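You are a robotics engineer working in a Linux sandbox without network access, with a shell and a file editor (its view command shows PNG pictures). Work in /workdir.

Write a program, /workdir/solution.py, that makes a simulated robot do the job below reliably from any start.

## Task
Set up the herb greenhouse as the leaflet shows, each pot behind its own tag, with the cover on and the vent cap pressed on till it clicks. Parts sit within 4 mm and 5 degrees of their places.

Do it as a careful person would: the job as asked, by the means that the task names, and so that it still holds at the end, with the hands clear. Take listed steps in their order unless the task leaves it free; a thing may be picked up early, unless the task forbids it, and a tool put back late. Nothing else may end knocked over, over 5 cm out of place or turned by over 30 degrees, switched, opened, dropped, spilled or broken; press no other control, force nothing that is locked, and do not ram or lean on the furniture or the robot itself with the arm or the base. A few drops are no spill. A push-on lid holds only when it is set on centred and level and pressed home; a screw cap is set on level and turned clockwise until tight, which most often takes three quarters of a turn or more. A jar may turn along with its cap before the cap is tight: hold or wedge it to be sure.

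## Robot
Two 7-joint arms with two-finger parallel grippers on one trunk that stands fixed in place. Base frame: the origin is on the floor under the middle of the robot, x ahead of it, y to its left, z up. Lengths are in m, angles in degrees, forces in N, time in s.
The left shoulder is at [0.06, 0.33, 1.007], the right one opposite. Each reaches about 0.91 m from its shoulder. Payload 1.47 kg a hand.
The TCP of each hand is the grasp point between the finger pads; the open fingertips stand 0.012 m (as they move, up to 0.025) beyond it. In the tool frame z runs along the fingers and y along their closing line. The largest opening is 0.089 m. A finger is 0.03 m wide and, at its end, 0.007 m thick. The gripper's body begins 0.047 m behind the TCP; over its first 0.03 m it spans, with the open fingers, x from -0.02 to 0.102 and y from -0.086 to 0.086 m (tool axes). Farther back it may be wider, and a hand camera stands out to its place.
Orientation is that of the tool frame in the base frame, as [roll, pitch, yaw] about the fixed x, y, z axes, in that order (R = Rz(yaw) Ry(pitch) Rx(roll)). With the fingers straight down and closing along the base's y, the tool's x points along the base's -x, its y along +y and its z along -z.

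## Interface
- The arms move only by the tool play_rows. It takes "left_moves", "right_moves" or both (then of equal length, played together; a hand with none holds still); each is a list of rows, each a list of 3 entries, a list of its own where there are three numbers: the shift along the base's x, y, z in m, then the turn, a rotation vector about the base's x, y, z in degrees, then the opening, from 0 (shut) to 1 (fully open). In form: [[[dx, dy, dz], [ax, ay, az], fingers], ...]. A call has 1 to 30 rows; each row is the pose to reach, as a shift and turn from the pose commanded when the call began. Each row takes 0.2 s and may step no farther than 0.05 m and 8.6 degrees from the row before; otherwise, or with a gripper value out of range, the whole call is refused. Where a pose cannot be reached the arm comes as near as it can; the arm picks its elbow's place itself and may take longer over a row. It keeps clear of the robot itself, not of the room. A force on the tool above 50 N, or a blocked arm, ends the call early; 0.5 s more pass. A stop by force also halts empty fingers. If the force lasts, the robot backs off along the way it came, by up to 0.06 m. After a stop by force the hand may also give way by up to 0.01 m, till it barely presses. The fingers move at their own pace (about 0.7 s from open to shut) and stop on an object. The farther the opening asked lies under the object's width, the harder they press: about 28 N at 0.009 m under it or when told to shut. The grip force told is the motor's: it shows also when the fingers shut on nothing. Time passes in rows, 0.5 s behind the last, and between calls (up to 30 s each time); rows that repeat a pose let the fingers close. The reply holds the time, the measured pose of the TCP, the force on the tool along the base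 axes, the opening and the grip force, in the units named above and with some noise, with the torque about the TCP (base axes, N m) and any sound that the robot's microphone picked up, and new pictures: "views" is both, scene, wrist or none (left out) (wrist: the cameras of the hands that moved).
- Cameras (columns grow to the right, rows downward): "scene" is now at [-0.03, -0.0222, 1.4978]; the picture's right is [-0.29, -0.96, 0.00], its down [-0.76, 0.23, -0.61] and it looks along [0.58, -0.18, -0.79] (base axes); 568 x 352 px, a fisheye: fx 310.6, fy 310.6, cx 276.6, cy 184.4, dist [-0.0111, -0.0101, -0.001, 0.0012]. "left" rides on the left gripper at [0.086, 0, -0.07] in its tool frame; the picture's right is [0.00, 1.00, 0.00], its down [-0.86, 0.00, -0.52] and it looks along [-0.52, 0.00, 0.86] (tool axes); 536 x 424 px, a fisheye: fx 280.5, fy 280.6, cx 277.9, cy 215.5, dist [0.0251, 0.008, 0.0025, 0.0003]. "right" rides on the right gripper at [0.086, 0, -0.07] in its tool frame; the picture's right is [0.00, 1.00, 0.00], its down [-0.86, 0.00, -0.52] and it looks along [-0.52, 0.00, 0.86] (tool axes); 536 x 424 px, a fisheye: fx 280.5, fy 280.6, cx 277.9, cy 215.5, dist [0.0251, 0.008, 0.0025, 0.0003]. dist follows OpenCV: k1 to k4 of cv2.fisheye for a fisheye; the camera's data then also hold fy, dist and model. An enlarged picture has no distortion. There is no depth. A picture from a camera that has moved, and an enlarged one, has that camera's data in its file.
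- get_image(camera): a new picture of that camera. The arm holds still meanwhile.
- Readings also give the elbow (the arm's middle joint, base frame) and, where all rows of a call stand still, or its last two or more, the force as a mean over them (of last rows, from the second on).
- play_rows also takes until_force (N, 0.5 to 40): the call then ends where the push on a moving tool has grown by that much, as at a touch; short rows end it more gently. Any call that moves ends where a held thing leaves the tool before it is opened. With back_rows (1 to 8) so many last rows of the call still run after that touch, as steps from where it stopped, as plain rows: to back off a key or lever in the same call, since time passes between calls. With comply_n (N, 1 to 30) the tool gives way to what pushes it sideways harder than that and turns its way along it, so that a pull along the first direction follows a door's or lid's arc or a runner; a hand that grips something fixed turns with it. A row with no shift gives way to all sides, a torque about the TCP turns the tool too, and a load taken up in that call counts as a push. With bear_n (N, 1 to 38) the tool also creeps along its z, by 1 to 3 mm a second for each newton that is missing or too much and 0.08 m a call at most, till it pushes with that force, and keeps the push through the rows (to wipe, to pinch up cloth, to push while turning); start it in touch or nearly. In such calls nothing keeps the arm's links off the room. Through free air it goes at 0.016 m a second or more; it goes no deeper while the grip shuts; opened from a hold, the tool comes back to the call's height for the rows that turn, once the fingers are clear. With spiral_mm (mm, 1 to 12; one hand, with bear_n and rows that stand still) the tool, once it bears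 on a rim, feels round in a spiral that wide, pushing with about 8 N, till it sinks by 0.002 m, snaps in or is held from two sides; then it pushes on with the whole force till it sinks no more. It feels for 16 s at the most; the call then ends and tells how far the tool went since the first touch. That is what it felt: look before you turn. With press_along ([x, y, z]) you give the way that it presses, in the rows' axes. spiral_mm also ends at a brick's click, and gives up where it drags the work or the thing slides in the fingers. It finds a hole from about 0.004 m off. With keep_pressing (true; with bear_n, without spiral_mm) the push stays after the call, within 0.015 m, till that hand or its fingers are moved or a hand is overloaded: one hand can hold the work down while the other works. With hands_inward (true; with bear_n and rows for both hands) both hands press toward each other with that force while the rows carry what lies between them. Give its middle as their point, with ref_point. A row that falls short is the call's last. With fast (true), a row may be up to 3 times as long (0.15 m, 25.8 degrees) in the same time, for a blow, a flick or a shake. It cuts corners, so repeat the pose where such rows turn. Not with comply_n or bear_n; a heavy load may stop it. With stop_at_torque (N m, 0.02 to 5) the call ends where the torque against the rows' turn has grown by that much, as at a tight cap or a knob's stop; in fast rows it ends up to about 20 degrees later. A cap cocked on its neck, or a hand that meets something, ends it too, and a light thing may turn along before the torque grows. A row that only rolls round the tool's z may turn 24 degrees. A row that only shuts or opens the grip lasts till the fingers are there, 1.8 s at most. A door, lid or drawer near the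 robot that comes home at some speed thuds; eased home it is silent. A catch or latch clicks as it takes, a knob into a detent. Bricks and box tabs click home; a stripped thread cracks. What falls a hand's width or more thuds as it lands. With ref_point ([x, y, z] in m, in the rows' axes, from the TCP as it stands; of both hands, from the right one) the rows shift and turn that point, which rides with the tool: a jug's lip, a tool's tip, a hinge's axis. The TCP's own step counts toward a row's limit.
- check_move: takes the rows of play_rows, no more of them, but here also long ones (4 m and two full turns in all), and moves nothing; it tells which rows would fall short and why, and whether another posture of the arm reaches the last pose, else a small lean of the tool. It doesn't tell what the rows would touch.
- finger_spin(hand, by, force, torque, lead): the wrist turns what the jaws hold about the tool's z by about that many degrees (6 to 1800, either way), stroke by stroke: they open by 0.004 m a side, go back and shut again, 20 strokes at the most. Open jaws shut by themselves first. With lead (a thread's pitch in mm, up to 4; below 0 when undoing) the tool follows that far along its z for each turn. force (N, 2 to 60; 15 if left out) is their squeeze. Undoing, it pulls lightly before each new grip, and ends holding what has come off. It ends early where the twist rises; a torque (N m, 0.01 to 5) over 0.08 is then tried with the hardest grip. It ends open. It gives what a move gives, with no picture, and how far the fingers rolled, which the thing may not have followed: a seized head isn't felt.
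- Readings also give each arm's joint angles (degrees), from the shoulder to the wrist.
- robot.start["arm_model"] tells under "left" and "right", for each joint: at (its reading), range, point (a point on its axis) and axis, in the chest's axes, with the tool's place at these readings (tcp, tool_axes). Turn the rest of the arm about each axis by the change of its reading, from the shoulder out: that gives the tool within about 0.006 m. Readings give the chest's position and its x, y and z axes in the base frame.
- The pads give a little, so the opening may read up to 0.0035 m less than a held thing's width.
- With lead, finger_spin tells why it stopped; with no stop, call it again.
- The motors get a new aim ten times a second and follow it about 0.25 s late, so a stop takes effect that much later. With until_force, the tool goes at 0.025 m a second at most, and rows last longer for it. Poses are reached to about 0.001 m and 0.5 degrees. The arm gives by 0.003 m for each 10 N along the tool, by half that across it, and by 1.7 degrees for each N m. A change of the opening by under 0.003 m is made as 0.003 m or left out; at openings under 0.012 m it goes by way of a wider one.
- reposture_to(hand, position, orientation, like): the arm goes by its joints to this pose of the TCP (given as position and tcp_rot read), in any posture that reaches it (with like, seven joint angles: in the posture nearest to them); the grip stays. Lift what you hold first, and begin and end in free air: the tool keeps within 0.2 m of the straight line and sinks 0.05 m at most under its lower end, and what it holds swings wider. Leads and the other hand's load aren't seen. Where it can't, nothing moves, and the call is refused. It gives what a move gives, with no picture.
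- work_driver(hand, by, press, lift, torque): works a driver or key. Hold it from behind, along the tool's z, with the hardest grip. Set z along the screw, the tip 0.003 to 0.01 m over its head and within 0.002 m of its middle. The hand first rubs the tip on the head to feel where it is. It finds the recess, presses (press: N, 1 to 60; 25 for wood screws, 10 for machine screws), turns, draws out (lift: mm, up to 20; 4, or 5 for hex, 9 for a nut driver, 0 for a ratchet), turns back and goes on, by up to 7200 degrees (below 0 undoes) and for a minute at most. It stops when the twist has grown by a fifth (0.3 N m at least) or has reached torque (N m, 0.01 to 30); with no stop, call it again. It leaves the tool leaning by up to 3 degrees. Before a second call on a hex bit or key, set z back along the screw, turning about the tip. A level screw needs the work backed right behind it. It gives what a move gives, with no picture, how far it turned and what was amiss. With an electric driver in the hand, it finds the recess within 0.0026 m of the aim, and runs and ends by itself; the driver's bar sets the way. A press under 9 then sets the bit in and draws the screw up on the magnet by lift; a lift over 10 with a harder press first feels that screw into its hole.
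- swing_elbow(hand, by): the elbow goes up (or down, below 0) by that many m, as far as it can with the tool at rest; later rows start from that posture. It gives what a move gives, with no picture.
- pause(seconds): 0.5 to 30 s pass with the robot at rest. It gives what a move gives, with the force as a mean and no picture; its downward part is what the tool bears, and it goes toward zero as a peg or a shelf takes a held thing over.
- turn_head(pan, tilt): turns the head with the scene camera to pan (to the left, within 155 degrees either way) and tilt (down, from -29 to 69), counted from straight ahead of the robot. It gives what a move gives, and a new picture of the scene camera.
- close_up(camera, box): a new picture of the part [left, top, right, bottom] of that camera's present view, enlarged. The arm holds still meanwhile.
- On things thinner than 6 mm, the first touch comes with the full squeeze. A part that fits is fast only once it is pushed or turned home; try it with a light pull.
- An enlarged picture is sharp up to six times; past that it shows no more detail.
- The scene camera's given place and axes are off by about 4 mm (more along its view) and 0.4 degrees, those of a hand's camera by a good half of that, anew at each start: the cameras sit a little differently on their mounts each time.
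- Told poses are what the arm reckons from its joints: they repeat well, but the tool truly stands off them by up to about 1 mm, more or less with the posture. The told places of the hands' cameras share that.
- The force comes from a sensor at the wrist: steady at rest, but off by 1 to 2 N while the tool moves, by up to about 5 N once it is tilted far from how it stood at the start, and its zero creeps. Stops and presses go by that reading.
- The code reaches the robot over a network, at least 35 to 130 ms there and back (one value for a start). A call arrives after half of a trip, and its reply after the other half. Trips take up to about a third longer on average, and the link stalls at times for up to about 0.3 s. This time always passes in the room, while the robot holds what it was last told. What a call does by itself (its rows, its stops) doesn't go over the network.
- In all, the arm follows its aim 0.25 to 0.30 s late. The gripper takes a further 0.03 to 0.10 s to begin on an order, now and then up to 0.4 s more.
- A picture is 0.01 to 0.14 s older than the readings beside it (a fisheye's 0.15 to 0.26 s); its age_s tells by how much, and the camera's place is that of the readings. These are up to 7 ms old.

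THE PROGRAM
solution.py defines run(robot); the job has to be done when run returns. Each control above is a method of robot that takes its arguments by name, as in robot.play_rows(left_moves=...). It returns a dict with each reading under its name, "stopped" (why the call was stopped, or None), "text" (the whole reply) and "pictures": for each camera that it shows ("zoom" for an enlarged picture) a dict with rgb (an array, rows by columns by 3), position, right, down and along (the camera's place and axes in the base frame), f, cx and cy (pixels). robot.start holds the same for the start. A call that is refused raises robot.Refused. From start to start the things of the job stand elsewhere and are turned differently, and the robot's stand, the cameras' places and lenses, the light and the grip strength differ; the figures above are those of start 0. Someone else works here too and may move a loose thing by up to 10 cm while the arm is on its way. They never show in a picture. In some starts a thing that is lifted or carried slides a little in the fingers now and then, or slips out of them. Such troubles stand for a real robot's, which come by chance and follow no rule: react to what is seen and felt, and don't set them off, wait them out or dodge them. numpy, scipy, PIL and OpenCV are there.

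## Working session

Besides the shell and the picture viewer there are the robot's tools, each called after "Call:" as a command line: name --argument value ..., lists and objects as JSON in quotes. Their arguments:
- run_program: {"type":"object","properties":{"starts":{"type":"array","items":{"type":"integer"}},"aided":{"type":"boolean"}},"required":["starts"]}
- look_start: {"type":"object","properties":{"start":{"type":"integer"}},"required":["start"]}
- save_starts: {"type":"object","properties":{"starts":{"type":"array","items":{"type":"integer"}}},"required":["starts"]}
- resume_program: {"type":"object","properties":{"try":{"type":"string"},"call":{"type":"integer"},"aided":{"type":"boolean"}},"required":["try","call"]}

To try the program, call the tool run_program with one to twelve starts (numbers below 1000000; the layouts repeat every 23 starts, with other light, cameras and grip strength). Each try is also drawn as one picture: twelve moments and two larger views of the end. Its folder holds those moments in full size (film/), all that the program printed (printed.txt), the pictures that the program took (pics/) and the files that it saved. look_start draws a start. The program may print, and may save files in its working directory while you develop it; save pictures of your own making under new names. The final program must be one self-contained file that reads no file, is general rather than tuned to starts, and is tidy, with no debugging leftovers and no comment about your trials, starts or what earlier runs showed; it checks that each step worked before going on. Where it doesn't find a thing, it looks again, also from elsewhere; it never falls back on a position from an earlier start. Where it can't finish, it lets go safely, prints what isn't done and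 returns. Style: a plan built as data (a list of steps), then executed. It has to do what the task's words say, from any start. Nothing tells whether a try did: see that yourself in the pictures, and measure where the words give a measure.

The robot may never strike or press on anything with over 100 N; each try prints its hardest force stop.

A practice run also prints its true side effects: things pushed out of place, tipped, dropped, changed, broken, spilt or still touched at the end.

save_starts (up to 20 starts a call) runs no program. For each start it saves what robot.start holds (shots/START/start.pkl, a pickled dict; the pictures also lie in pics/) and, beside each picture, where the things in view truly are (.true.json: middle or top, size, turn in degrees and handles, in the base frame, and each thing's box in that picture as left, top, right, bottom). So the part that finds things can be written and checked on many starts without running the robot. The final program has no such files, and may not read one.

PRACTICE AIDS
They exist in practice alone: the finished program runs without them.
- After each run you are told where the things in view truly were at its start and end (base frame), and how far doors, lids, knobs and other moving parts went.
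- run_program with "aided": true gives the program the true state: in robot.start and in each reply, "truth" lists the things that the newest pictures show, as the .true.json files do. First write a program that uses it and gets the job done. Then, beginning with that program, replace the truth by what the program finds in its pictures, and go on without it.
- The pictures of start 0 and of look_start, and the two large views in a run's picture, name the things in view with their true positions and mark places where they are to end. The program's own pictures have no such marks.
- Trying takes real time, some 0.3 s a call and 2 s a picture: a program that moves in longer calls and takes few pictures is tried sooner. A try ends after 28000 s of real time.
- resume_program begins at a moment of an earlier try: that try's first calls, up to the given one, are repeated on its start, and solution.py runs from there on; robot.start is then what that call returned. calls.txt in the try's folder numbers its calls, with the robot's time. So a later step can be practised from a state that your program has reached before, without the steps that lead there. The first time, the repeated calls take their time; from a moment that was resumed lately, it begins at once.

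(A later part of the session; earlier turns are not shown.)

```bash
cd /workdir && wc -l src/*.py && sed -n '/^\[15[0-9]/,/^\[176/p' runs/048_start163/log.txt | cut -c1-260 | head -120
```

```text
   19 src/a_head.py
  127 src/b_geom.py
  103 src/d_view.py
  130 src/e_fit.py
  264 src/f_parts.py
  202 src/g_arm.py
  741 src/h_job.py
   52 src/i_plan.py
 1638 total
[150 283.3]  search chives tag 0.98 rest 0 [634.7 390.2 750. ] y-0.2 t0.0 | err [-0.3  0.2  0. ] yaw -0.2 true tilt 0
[150 283.3]  TAKE chives tag seat 0.15 l [-0.2 15.   0.   0. ] -> [657.9  61.8 782.2] y-9.6 t0.0
[151 285.4]   . l play 6 [630.6 390.7 854.2] w 0.0499 g 0.0 F [ 0.1  0.1 -0.1] [ -6  19  -1 118   4  29  -9]  
[152 285.4]  take chives tag sup 0.81 seen 0.86 moved [-0.3 -0.5 -0.4  0.   0.   0.3] | err [-0.6 -0.3 -0.4] yaw 0.1 true tilt 0
[152 285.4]     check sup 0.99 seen 0.87
[153 288.9]  . l play 14 [630.8 389.4 804.6] w 0.0499 g 0.0 F [ 0.  -0.2 -0.3] [ -6  25   0 119   4  22 -10]  
[154 290.4]  . l play 2 [630.8 389.4 804.7] w 0.036 g 27.8 F [ 0.4  0.  -0.1] [ -6  25   0 119   4  22 -10]  
[155 292.0]  . l play 5 [630.9 389.5 834.5] w 0.036 g 28.2 F [-0.1  0.2 -0.3] [ -6  21   0 118   4  26 -10]  
[156 296.0]  . l play 17 [643.3 214.7 877. ] w 0.036 g 28.0 F [ 0.1  0.1 -0.2] [ 10  20   1 112  -4  34   9]  
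[157 300.0]  . l play 17 [654.   62.  907.4] w 0.036 g 27.3 F [ 0.2  0.1 -0.5] [23 28  3 94 -8 44 20]  
[158 300.0]  load(1) chives tag sup 0.97 seen 0.55 moved [-0.3  0.4 -0.7  0.2  0.6  0.1] | err [-0.5  0.8 -1.4] yaw 0.6 true tilt 1
[158 300.0]  trough trough sup 0.97 seen 0.92 moved [-0.2  0.3  0.   0.   0.   0.1] | err [-0.1 -0.7 -0. ] yaw 0.5 true tilt 0
[158 300.0]  seat deck sup 1.00 seen 1.00 moved [0.7 0.1 0.  0.  0.  0. ] 
[159 302.4]  . l play 8 [654.1  62.4 873.9] w 0.036 g 27.9 F [ 0.4 -0.1  0.1] [23 30  3 96 -9 39 21]  
[160 302.4]  load(1) chives tag sup 1.00 seen 0.61 moved [ 0.3 -0.4  0.9  0.2 -0.3 -0.1] | err [-1.  -0.4 -0. ] yaw 0.4 true tilt 1
[160 302.4]  seat deck sup 0.98 seen 1.00 moved [-0.8 -0.3  0.   0.   0.   0. ] 
[161 304.4]  . l play 6 [654.2  62.7 865.2] w 0.036 g 28.6 F [ 0.  -0.1 -0.1] [22 31  3 97 -8 37 21]  
[162 304.4]  load(1) chives tag sup 1.00 seen 0.62 moved [ 0.1 -0.  -0.  -0.1 -0.1  0. ] | err [-0.8 -0.4 -0.8] yaw 0.5 true tilt 1
[162 304.4]  seat deck sup 0.83 seen 0.62 moved [ 0.2 -0.1  0.   0.   0.   0. ] 
[163 306.2]  . l play 5 [654.6  62.6 863.3] w 0.036 g 28.0 F [ 0.  -0.2  0. ] [22 31  3 96 -8 38 21]  
[163 306.2]  trim chives tag [0.44, 0.31, 0.12]
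[163 306.2]  trim left [0.44, 0.31, 0.12] calls 0
[164 309.0]  . l play 16 [653.9  62.3 843.2] w 0.036 g 27.6 F [-0.8 -1.2  0.6] [22 33  3 97 -9 35 21] stopped in row 11 (left hand): the force on the tool changed by as muc 
[165 309.0]  load(13) chives tag sup 0.62 seen 0.61 moved [-2.  -0.6 -0.7 -1.   2.5 -0.1] | err [-1.3 -1.8  0.5] yaw -0.6 true tilt 2
[165 309.0]  seat deck sup 0.67 seen 0.18 moved [-1.2 -0.8  0.   0.   0.   0. ] 
[166 310.7]  . l play 4 [654.8  62.4 845.3] w 0.0364 g 27.8 F [ 0.1 -0.1 -0.2] [22 33  3 97 -9 35 21]  
[167 312.3]  . l play 5 [654.   61.8 845.1] w 0.0364 g 27.7 F [-0.7 -0.4 -0.5] [ 25  32   1  99 -12  32  24]  
[168 313.9]  . l play 9 [654.3  61.9 841.6] w 0.0364 g 28.2 F [-0.1 -0.1  0. ] [ 25  32   1  99 -12  32  24] stopped in row 5 (left hand): the force on the tool changed by as much 
[169 313.9]   TROUBLE in sight_load the chives tag does not sit in the fingers as it should
[169 313.9]  load(13) chives tag sup 0.58 seen 0.54 moved [ 0.1 -0.2 11.9  2.1  8.5 -0.1] | err [-0.7 -1.9 14.7] yaw -0.5 true tilt 3
[170 315.6]  . l play 4 [654.1  62.  843.8] w 0.0364 g 27.0 F [ 0.1 -0.4 -0.4] [ 25  32   1  99 -12  32  24]  
[171 317.2]  . l play 5 [653.2  61.8 843.6] w 0.0364 g 27.8 F [-0.1 -0.1 -0.3] [ 25  32   1 100 -12  32  24]  
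[172 318.8]  . l play 8 [653.2  61.9 841.3] w 0.0364 g 28.0 F [-0.1 -0.3  0. ] [ 25  32   1 100 -12  32  24] stopped in row 5 (left hand): the force on the tool changed by as much 
[173 318.8]  load(13) chives tag sup 0.58 seen 0.62 moved [-0.5  6.6 -2.9  3.8  0.5  0.1] | err [-0.8  0.2 -0.2] yaw -0.4 true tilt 3
[173 318.8]  seat deck sup 1.00 seen 0.07 moved [-0.   1.5  0.   0.   0.   0. ] 
[173 318.8]  let go chives tag over seat [-1.   2.2  0.7]
[174 320.3]   . l play 2 [653.3  61.9 841.3] w 0.0439 g 0.0 F [-0.1 -0.1 -0.2] [ 24  32   1 100 -12  32  24]  
[175 322.1]   . l play 6 [653.2  62.1 891.7] w 0.0439 g 0.2 F [ 0.  -0.1 -0.4] [ 24  28   2  98 -10  38  22]  
[176 322.1] seated chives tag sup 0.77 seen 0.87 moved [-0.7  0.6 -1.   0.   0.   0.3] | err [-0.8  0.  -0.8] yaw -0.3 true tilt 0
```

```bash
cd /workdir && cat src/h_job.py | sed -n 1,380p
```

```text
# ---------------------------------------------------------------- finding the parts

Find = namedtuple("Find", "score pose rest")
POOR_FIT, GOOD_FIT, SURE_FIT = 0.4, 0.55, 0.85
COARSE, FINE = (0.006, 0.003, 0.0015), (0.004, 0.002, 0.001, 0.0005)
SEARCH_PASSES = ((3, 2, 1, 0.8), (1.2, 1, 0.8))
HEAD_POSES = ((0, 44), (12, 50), (-12, 38))
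SURVEY_AT, SURVEY_RADIUS = [np.array((0.69, y, TABLE)) for y in (0.15, -0.15, 0.45, -0.45)], 0.22
HOVER_TILTS, HOVER_SHIFTS = range(15, 55, 5), (0, 0.07, -0.07)
CARRY_GAP, CARRY_MARGIN = 0.02, 0.014


def merit(found, enough=0.6):
    return found.support * min(1.0, found.seen / enough)


def best_of(finds):
    return max(finds, key=lambda find: find.score, default=Find(0.0, None, None))


def around(pose, outlines, margin):
    """The corners of a box round the outlines of a part."""
    points = place(pose, np.vstack([outline.points for outline in outlines]))
    return box(*zip(points.min(0) - margin, points.max(0) + margin))


class Workbench:
    """What is known of the parts, and the means to look for them."""

    def __init__(self, robot):
        self.robot = robot
        self.arms = [Arm(robot, "left"), Arm(robot, "right")]
        self.worker = None
        self.parts = make_parts()
        self.trough = self.parts["trough"]
        self.table = TABLE
        self.fixtures = {}
        self.head_turns = 0

    def others(self, part):
        return [other for other in self.parts.values() if other is not part and other.pose is not None]

    def obstacles(self, part):
        """All that is known to stand on the table, but for one part."""
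        groups = [other.solids() for other in self.others(part)] + list(self.fixtures.values())
        return [body for group in groups for body in group]

    def retire(self, arm):
        """Takes an empty hand to its place at the side, and the arm into its usual posture."""
        if arm is self.worker:
            with suppress(Trouble):
                self.travel(arm, arm.home)
        arm.go_home()

    def use(self, arm):
        """Parks the other arm, or both."""
        for idle in self.arms:
            if idle is not arm and norm(between(idle.aim, idle.home)[:3]) > 0.01:
                self.retire(idle)
        self.worker = arm

    def travel(self, arm, goal, descend=True):
        """Takes the hand across to the goal, with a gap over all that is in the way.

        A load goes gently and no higher than it must. Where reach is short, the way bows toward the shoulder.
        """
        body, start, end = hand_points(max(arm.width, arm.opening)), arm.posture(arm.aim), arm.posture(goal)
        if arm.load:
            body = np.vstack([body, place(arm.held, arm.load.skin)])
            start[2] = end[2] = min(start[2], end[2])
        count = int(max(norm((end - start)[:3]) / 0.01, norm((end - start)[3:]) / 4)) + 2
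        line = np.array([pose_of(at[:3], lean(*at[3:])) for at in np.linspace(start, end, count)])
        bow = np.sin(np.linspace(0, np.pi, count))[:, None] * unit((arm.shoulder - line[:, :3, 3]) * (1, 1, 0))
        ramps = 0.015 * np.maximum(0, np.abs(np.arange(count) - np.arange(count)[:, None]) - 1)
        relief, ways = Relief(self.obstacles(arm.load), self.table + BOARD, CARRY_MARGIN), []
        for depth in (0, 0.03, 0.06, 0.1):
            path = line.copy()
            path[:, :3, 3] += depth * bow
            path[:, 2, 3] += (np.maximum(0, CARRY_GAP - relief.gap(place(path, body))) - ramps).max(1)
            ways.append((max(1, arm.strain(path).max()) + 10 * depth, path))
        path = min(ways, key=lambda way: way[0])[1]
        arm.move(*path, goal if descend else path[-1], step=0.014 if arm.load else 0.04, settle=3)

    def hover(self, part, point, distance, earlier=(), face=None):
        """Brings a hand's camera over a point, for a clear view that differs from the earlier ones and shows a face."""
        relief = Relief(self.obstacles(part), self.table)
        ring, steps = point + circle(0.5 * part.radius, 0, count=12), np.linspace(0.05, 0.6, 20)[:, None, None]
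        choices = []
        for arm, tilt, shift in product(self.arms, HOVER_TILTS, HOVER_SHIFTS):
            axes = lean(heading(point - arm.shoulder), tilt)
            pose = pose_of(point - axes @ (distance * arm.mount[:3, 2] + arm.mount[:3, 3] + (0, shift, 0)), axes)
            eye = place(pose, arm.mount[:3, 3])
            hidden = np.mean(relief.gap(np.swapaxes(ring + steps * (eye - ring), 0, 1)) < 0)
            sameness = sum(max(0, 1 - norm((eye - view.pose[:3, 3])[:2]) / 0.14) for view in earlier)
            cost = arm.strain(pose) + 1.5 * (arm is not self.worker) + 2 * hidden + sameness + 3 * abs(shift)
            edgeways = 0 if face is None else max(0, 1.5 - 5 * abs(unit(eye - point) @ face))
            choices.append((cost + edgeways, arm, pose))
        _, arm, pose = min(choices, key=lambda choice: choice[0])
        self.use(arm)
        if arm.contorted():
            self.retire(arm)
        arm.opening = FULL_OPENING
        self.travel(arm, pose, descend=False)
        if arm.mount_support < 0.9:
            arm.calibrate(arm.look())
        return arm

    def masked(self, view, part):
        """A view without the other parts of the same colour."""
        colour = part.shape.colour
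        return view.past(body for other in self.others(part) if colour and other.shape.colour == colour
                         for body in other.solids())

    def judge(self, views, part, pose, rest, reaches):
        """Fits a part that is taken to lie in a certain way."""
        found = fit(views, pose, rest.outlines, part.spread(0.005, 0 if rest.steady else 8, 5), reaches, part.centre)
        score, colour = merit(found), part.shape.colour
        if colour:
            score *= min(1.0, 0.4 + 1.5 * max(painted(view, found.pose, rest.outlines, colour) for view in views))
        return Find(score, found.pose, rest)

    def search(self, view, part, middle, radius):
        """The likenesses of a part within radius of middle; in any pose if it may have been upset."""
        view, cell = self.masked(view, part), part.shape.cell
        origin, finds = pose_of((*middle[:2], self.table)), []
        for steady in (True, False) if part.upset else (True,):
            peaks = [Find(score, pose, rest) for rest in part.shape.rests if rest.steady == steady
                     for score, pose in sweep(view, rest.outlines, origin @ np.array(rest.poses), radius, cell, 4)]
            for peak in sorted(peaks, key=lambda find: -find.score)[:4 if steady else 8]:
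                find = best_of(self.judge([view], part, peak.pose, peak.rest, cell * np.array(reaches))
                               for reaches in SEARCH_PASSES)
                finds.append(find._replace(pose=self.levelled(view, part, find, peak.pose[2, 3])))
        return sorted(finds, key=lambda find: -find.score)

    def levelled(self, view, part, find, level):
        """One view tells distance poorly: slides a find along the line of sight to where it can rest."""
        if view.from_afar:
            return view.slid(find.pose, level)
        lowest = part.skin[:, 2].min()
        for support in part.shape.supports if find.rest.steady else ():
            if -0.0075 < find.pose[2, 3] + lowest - self.table - support < 0.0025:
                return view.slid(find.pose, self.table + support - lowest)
        return find.pose

    def look_round(self):
        """The head camera's view with the arms out of the way, from a new head pose each time."""
        self.use(None)
        pan, tilt = HEAD_POSES[self.head_turns % len(HEAD_POSES)]
        self.head_turns += 1
        return View(self.robot.turn_head(pan=pan, tilt=tilt)["pictures"]["scene"])

    def survey(self, *parts):
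        """Finds parts roughly, anywhere on the table, with the head's camera."""
        wide, square = self.look_round(), rectangle(2 * SURVEY_RADIUS, 2 * SURVEY_RADIUS, 0.03)
        views = [View(close_up(self.robot, "scene", wide, square + middle)) for middle in SURVEY_AT]
        for part in parts:
            find = best_of(find for view, middle in zip(views, SURVEY_AT)
                           for find in self.search(view, part, middle, SURVEY_RADIUS))
            if find.score > POOR_FIT:
                self.note(part, find.pose)

    def note(self, part, pose):
        """Takes down where a part is; all that sits in the trough goes with it."""
        if part is self.trough:
            pose = upright(pose[:3, 3], nearest(yaw_of(pose), 0, 180))
            self.table = pose[2, 3]
        if part.placed and part.pose is not None:
            for other in self.others(part):
                if other.placed:
                    other.pose = pose @ inv(part.pose) @ other.pose
        if not part.placed and not part.upset:
            part.first_pose = pose
            self.fixtures[part.name] = [place(pose, body) for body in part.shape.holder]
        part.pose = pose

    def look_closer(self, part, guess, wide):
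        """Fits a part to enlarged views from two sides."""
        middle, views = place(guess.pose, part.centre), []
        for _ in range(2):
            face = guess.pose[:3, 0] if np.ptp(part.skin[:, 0]) < 0.2 * part.radius else None
            arm = self.hover(part, middle, 0.19 + 0.45 * part.radius, views or [wide], face)
            views.append(self.masked(arm.look(middle + box(*[(-part.radius - 0.01, part.radius + 0.01)] * 3)), part))
        finds = [guess] + [find for view in views for find in self.search(view, part, middle, 0.025)[:4]]
        finds = [self.judge(views, part, find.pose, find.rest, reaches)
                 for find in finds for reaches in ((0.008,) + COARSE + (0.001,), (0.002, 0.001, 0.001))]
        return best_of(find._replace(score=find.score + 0.04 * find.rest.steady) for find in finds
                       if part.lowest(find.pose) > self.table - 0.008), views

    def right_way_up(self, views, part, pose):
        """Tells a part's top from its underside by whether its ring of vent holes shows."""
        if not (part.shape.vents and part.upset):
            return pose
        slants = sorted(((unit((view.pose - pose)[:3, 3]) @ pose[:3, 2], view) for view in views),
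                        key=lambda pair: -abs(pair[0]))
        faces = [(pose if slant > 0 else part.flipped(pose), view) for slant, view in slants if abs(slant) > 0.4]
        for face, view in faces:
            if part.vent_holes(view, face)[0] > 0.035:
                return face
        return part.flipped(faces[0][0]) if faces else part.alike(pose, flips=True)

    def places_to_look(self, part):
        """Where it was; where the head's camera sees it; then all along the table. With each, how far to stand off."""
        for anew in (False, True):
            if anew:
                self.survey(part)
            yield from ((part.middle(), farther) for farther in (1.0, 1.4, 1.4))
        yield from ((point, 1.7) for point in SURVEY_AT)

    def find(self, part):
        """Finds a part exactly, with a hand's camera."""
        wides = []
        for point, farther in self.places_to_look(part):
            wides.append(self.hover(part, point, farther * (0.2 + 0.45 * part.radius), wides).look())
            find, views = best_of(self.search(wides[-1], part, point, 0.12 * farther)), wides[-1:]
            part.upset |= find.score < GOOD_FIT and part is not self.trough
            if find.score > POOR_FIT and (part.upset or find.score < GOOD_FIT):
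                find, views = self.look_closer(part, find, wides[-1])
            if find.score > GOOD_FIT:
                self.note(part, part.alike(self.right_way_up(views, part, find.pose)))
                part.rest, part.views, part.height_known = find.rest, views, part is self.trough
                return
        raise Trouble(f"the {part.name} is nowhere to be seen")


# ---------------------------------------------------------------- choosing grips

# The hand meets the part with a lean (azimuth, tilt, roll, share off the pads' middle) and brings it to target.
# Its purpose is "seat", "aside" (to a free place) or "drag" (under the fingertips, off what it lies against).
Move = namedtuple("Move", "cost purpose arm hold lean target", defaults=[None] * 5)
NO_MOVE = Move(np.inf)
TILTS = range(-35, 65, 5)
EASY, AWKWARD, HOPELESS = 1.8, 4.2, 7.0
SPARE_HOLD, OUT_OF_REACH, DRAG = 1.0, 3.0, 0.04


class Picks(namedtuple("Picks", "leans tools costs")):
    """Ways for the hand to meet a part."""

    def only(self, which):
        return Picks(*(column[which] for column in self))


def cheapest(moves):
    return min(moves, key=lambda move: move.cost, default=NO_MOVE)


class Chooser:
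    """Weighs the ways to take a part and to set it down, among the things that stand on the table."""

    def __init__(self, bench, part, failures=()):
        self.bench, self.part, self.failures = bench, part, failures
        self.near, self.wide = (Relief(bench.obstacles(part), bench.table, margin) for margin in (0, 0.006))
        self.firsts = [other.first_pose[:3, 3] for other in bench.parts.values() if other.first_pose is not None]
        self.front = min(first[0] for first in self.firsts)

    def tool(self, pose, hold, angles):
        """The tool's pose for a grip, as deep as what lies under the part allows."""
        point = place(pose, hold.point) - hold.short * lean(*angles[:3])[:, 2]
        floor = max(self.near.under(point), self.part.lowest(pose))
        return pinch(point, hold.width, np.clip(point[2] - floor - 0.001, 0.001, hold.depth), *angles)

    def crowding(self, tools, widths, allowed):
        """The cost of a hand's being near things, where it may stay higher by allowed."""
        points = place(tools, hand_points(*widths))
        lift, wide_lift = (np.maximum(0, -relief.gap(points)) for relief in (self.near, self.wide))
        beyond = np.maximum(0, lift - allowed)
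        return (np.minimum(lift, allowed) / 0.012 + np.minimum(beyond / 0.001, 2 + beyond / 0.005)
                + 0.4 * np.minimum(1, (wide_lift - lift) / 0.01))

    def disfavour(self, tools, pose):
        """The cost of meeting the part much as in the last tries that failed."""
        return sum(0.25 + np.maximum(0, 1 - norm((tools - failed)[..., :3, :3], axis=(-1, -2)) / 0.7)
                   for failed in self.failures[-5:] if apart(failed, pose) < 0.07)

    def reachable(self, arm, pose, hold):
        """The leans with which an arm can reach for the part in a pose."""
        axes = [axis for axis in np.array(hold.axes) @ pose[:3, :3].T if abs(axis[2]) < 0.65]
        leans = np.array([(heading(axis) - 90, tilt, np.degrees(np.arcsin(axis[2])), off) for axis in axes
                          for tilt in TILTS for off in ((0, 0.3, -0.3) if self.part.upset else (0,))]).reshape(-1, 4)
        tools = np.array([self.tool(pose, hold, angles) for angles in leans]).reshape(-1, 4, 4)
        costs = arm.effort(tools) + np.abs(leans[:, 3]) + (leans[:, 2] / 50) ** 2
        costs += 0.4 * (self.bench.worker not in (None, arm))
        return Picks(leans, tools, costs + self.disfavour(tools, pose)).only(costs < OUT_OF_REACH)

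    def bulges(self, tools, pose, hold):
        """Whether a wider stretch of the part is in the way of the fingers as they come down and close."""
        hits = []
        for height, gap in ((0, hold.width + 0.006), (0.012, hold.opening - 0.002), (0.024, hold.opening - 0.002)):
            x, y, z = np.moveaxis(place(inv(tools), place(pose, self.part.skin) - height * UP), -1, 0)
            hits.append((np.abs(x) < FINGER_HALF_WIDTH) & (np.abs(y) > gap / 2) & (z < finger_length(hold.width)))
        return np.any(hits, axis=(0, -1))

    def picks(self, arm, pose, hold):
        picks = self.reachable(arm, pose, hold)
        if hold is not self.part.holds[0]:
            picks = picks._replace(costs=picks.costs + SPARE_HOLD).only(~self.bulges(picks.tools, pose, hold))
        return picks._replace(costs=picks.costs + self.crowding(picks.tools, (hold.opening, hold.width), 0.001))

    def carry(self, purpose, arm, pose, hold, picks, target):
        """The cheapest of the picks for bringing the part from pose to target, in any spin that fits."""
        targets = np.array([target @ upright((0, 0, 0), spin + askew)
                            for spin in self.part.shape.spins for askew in hold.askew])
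        targets[:, 2, 3] += self.part.lowest(target) - self.part.lowest(targets)
        ends = targets[:, None] @ inv(pose) @ picks.tools
        swing = np.abs(ends[..., :3, :3] - picks.tools[:, :3, :3]).sum((-1, -2))
        costs = picks.costs + arm.effort(ends) + 0.03 * swing + 4 * ends[..., 2, 1] ** 2
        spins, rows = np.unravel_index(np.argsort(costs, axis=None)[:400], costs.shape)
        allowed = self.part.setting.drop if purpose == "seat" else 0.004
        costs = costs[spins, rows] + self.crowding(ends[spins, rows], (hold.release, hold.width), allowed)
        return cheapest(Move(cost, purpose, arm, hold, picks.leans[row], targets[spin])
                        for cost, spin, row in zip(costs, spins, rows))

    def to_seat(self, pose):
        """The cheapest move that brings the part from a pose straight to its seat."""
        part, hold = self.part, self.part.holds[0]
        least, best, most = hold.pitches
        moves = []
        for arm in self.bench.arms:
            leans, tools, costs = self.picks(arm, pose, hold)
            up = pose[:3, 2] @ tools[:, :3, :3]
            pitch = np.degrees(np.arctan2(up[:, 0], -up[:, 2]))
            costs = costs + 0.8 * (1 - 1 / (1 + ((pitch - best) / 18) ** 2))
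            picks = Picks(leans, tools, costs).only((pitch > least - 1) & (pitch < most + 1))
            moves.append(self.carry("seat", arm, pose, hold, picks, part.seat_pose()))
        return cheapest(moves)

    def free_poses(self, pitches):
        """Poses on free parts of the table: in front of the trough, and where parts stood at first."""
        part, bench = self.part, self.bench
        if not part.shape.stable:
            return [part.first_pose]
        spots = [(self.front, bench.trough.pose[1, 3] + y, bench.table) for y in (0, 0.07, -0.07)]
        spots += [(x, y, bench.table + BOARD) for x, y, _ in self.firsts]
        poses = [pose_of(spot) @ laid(part.shape.solids, 0, yaw, pitch) for spot in spots for pitch in pitches
                 for yaw in (range(0, 360, 30) if pitch % 180 else [0])]
        swollen = part.centre + 1.3 * (part.skin - part.centre)
        return [pose for pose in poses if self.wide.gap(place(pose, swollen)) > -0.012]

    def to_better_place(self):
        """The move to a free place that is cheapest together with the move from there to the seat, and that sum."""
        part, best, total = self.part, NO_MOVE, np.inf
        ways = [(arm, hold, self.picks(arm, part.pose, hold)) for arm in self.bench.arms for hold in part.holds]
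        ways = [(arm, hold, picks.only(np.argsort(picks.costs)[:150])) for arm, hold, picks in ways]
        targets = self.free_poses(part.shape.stable)
        moves = [cheapest(self.carry("aside", arm, part.pose, hold, picks, target) for arm, hold, picks in ways)
                 for target in targets]
        for move, target in sorted(zip(moves, targets), key=lambda pair: pair[0].cost)[:40]:
            if move.cost < min(total, HOPELESS):
                both = move.cost + min(HOPELESS, self.to_seat(target).cost)
                best, total = (move, both) if both < total else (best, total)
        return best, total

    def drag(self):
        """The best way to draw the part to where it has more room, and not toward the table's edge."""
        part, moves = self.part, []
        body, hand = place(part.pose, part.skin), hand_points(0)
        roomy = Relief(self.bench.obstacles(part), self.bench.table, 0.02)
        in_vain = [unit(shift) for start, shift in part.drags if norm(start - part.middle()) < 0.02]
        for shift in circle(DRAG, 0, count=12):
            top, steps, end = part.top(shift), np.linspace(0 * shift, shift, 5)[:, None], body + shift
            cost = AWKWARD + sum(max(0, unit(shift) @ way) ** 2 for way in in_vain)
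            cost += 3 * np.mean(roomy.under(end) > end[:, 2] + 0.003)
            cost += 4 * (self.near.gap(body + steps[1:]).min() < min(0, self.near.gap(body)) - 0.004)
            cost += 3 * np.mean(self.near.under(end) > end[:, 2] + 0.004)
            cost += 3 * (shift[0] < -0.2 * DRAG and end[:, 0].mean() < self.front - 0.01)
            for arm, swing, tilt in product(self.bench.arms, range(-90, 91, 30), (5, 15, 25, 35)):
                angles = (heading(top - arm.shoulder) + swing, tilt)
                tool = pinch(top, 0, TIP_DEPTH, *angles)
                scrape = max(0, -0.001 - self.near.gap(place(tool, hand) + steps).min())
                moves.append(Move(cost + arm.effort(tool) + scrape / 0.002 + 0.4 * (arm is not self.bench.worker),
                                  "drag", arm, None, angles, shifted(part.pose, shift)))
        return cheapest(moves)

    def best(self):
        """The next move: to the seat if that is easy, else to a better place, else a drag."""
        move = self.to_seat(self.part.pose)
        if move.cost > EASY:
            detour, total = self.to_better_place()
```

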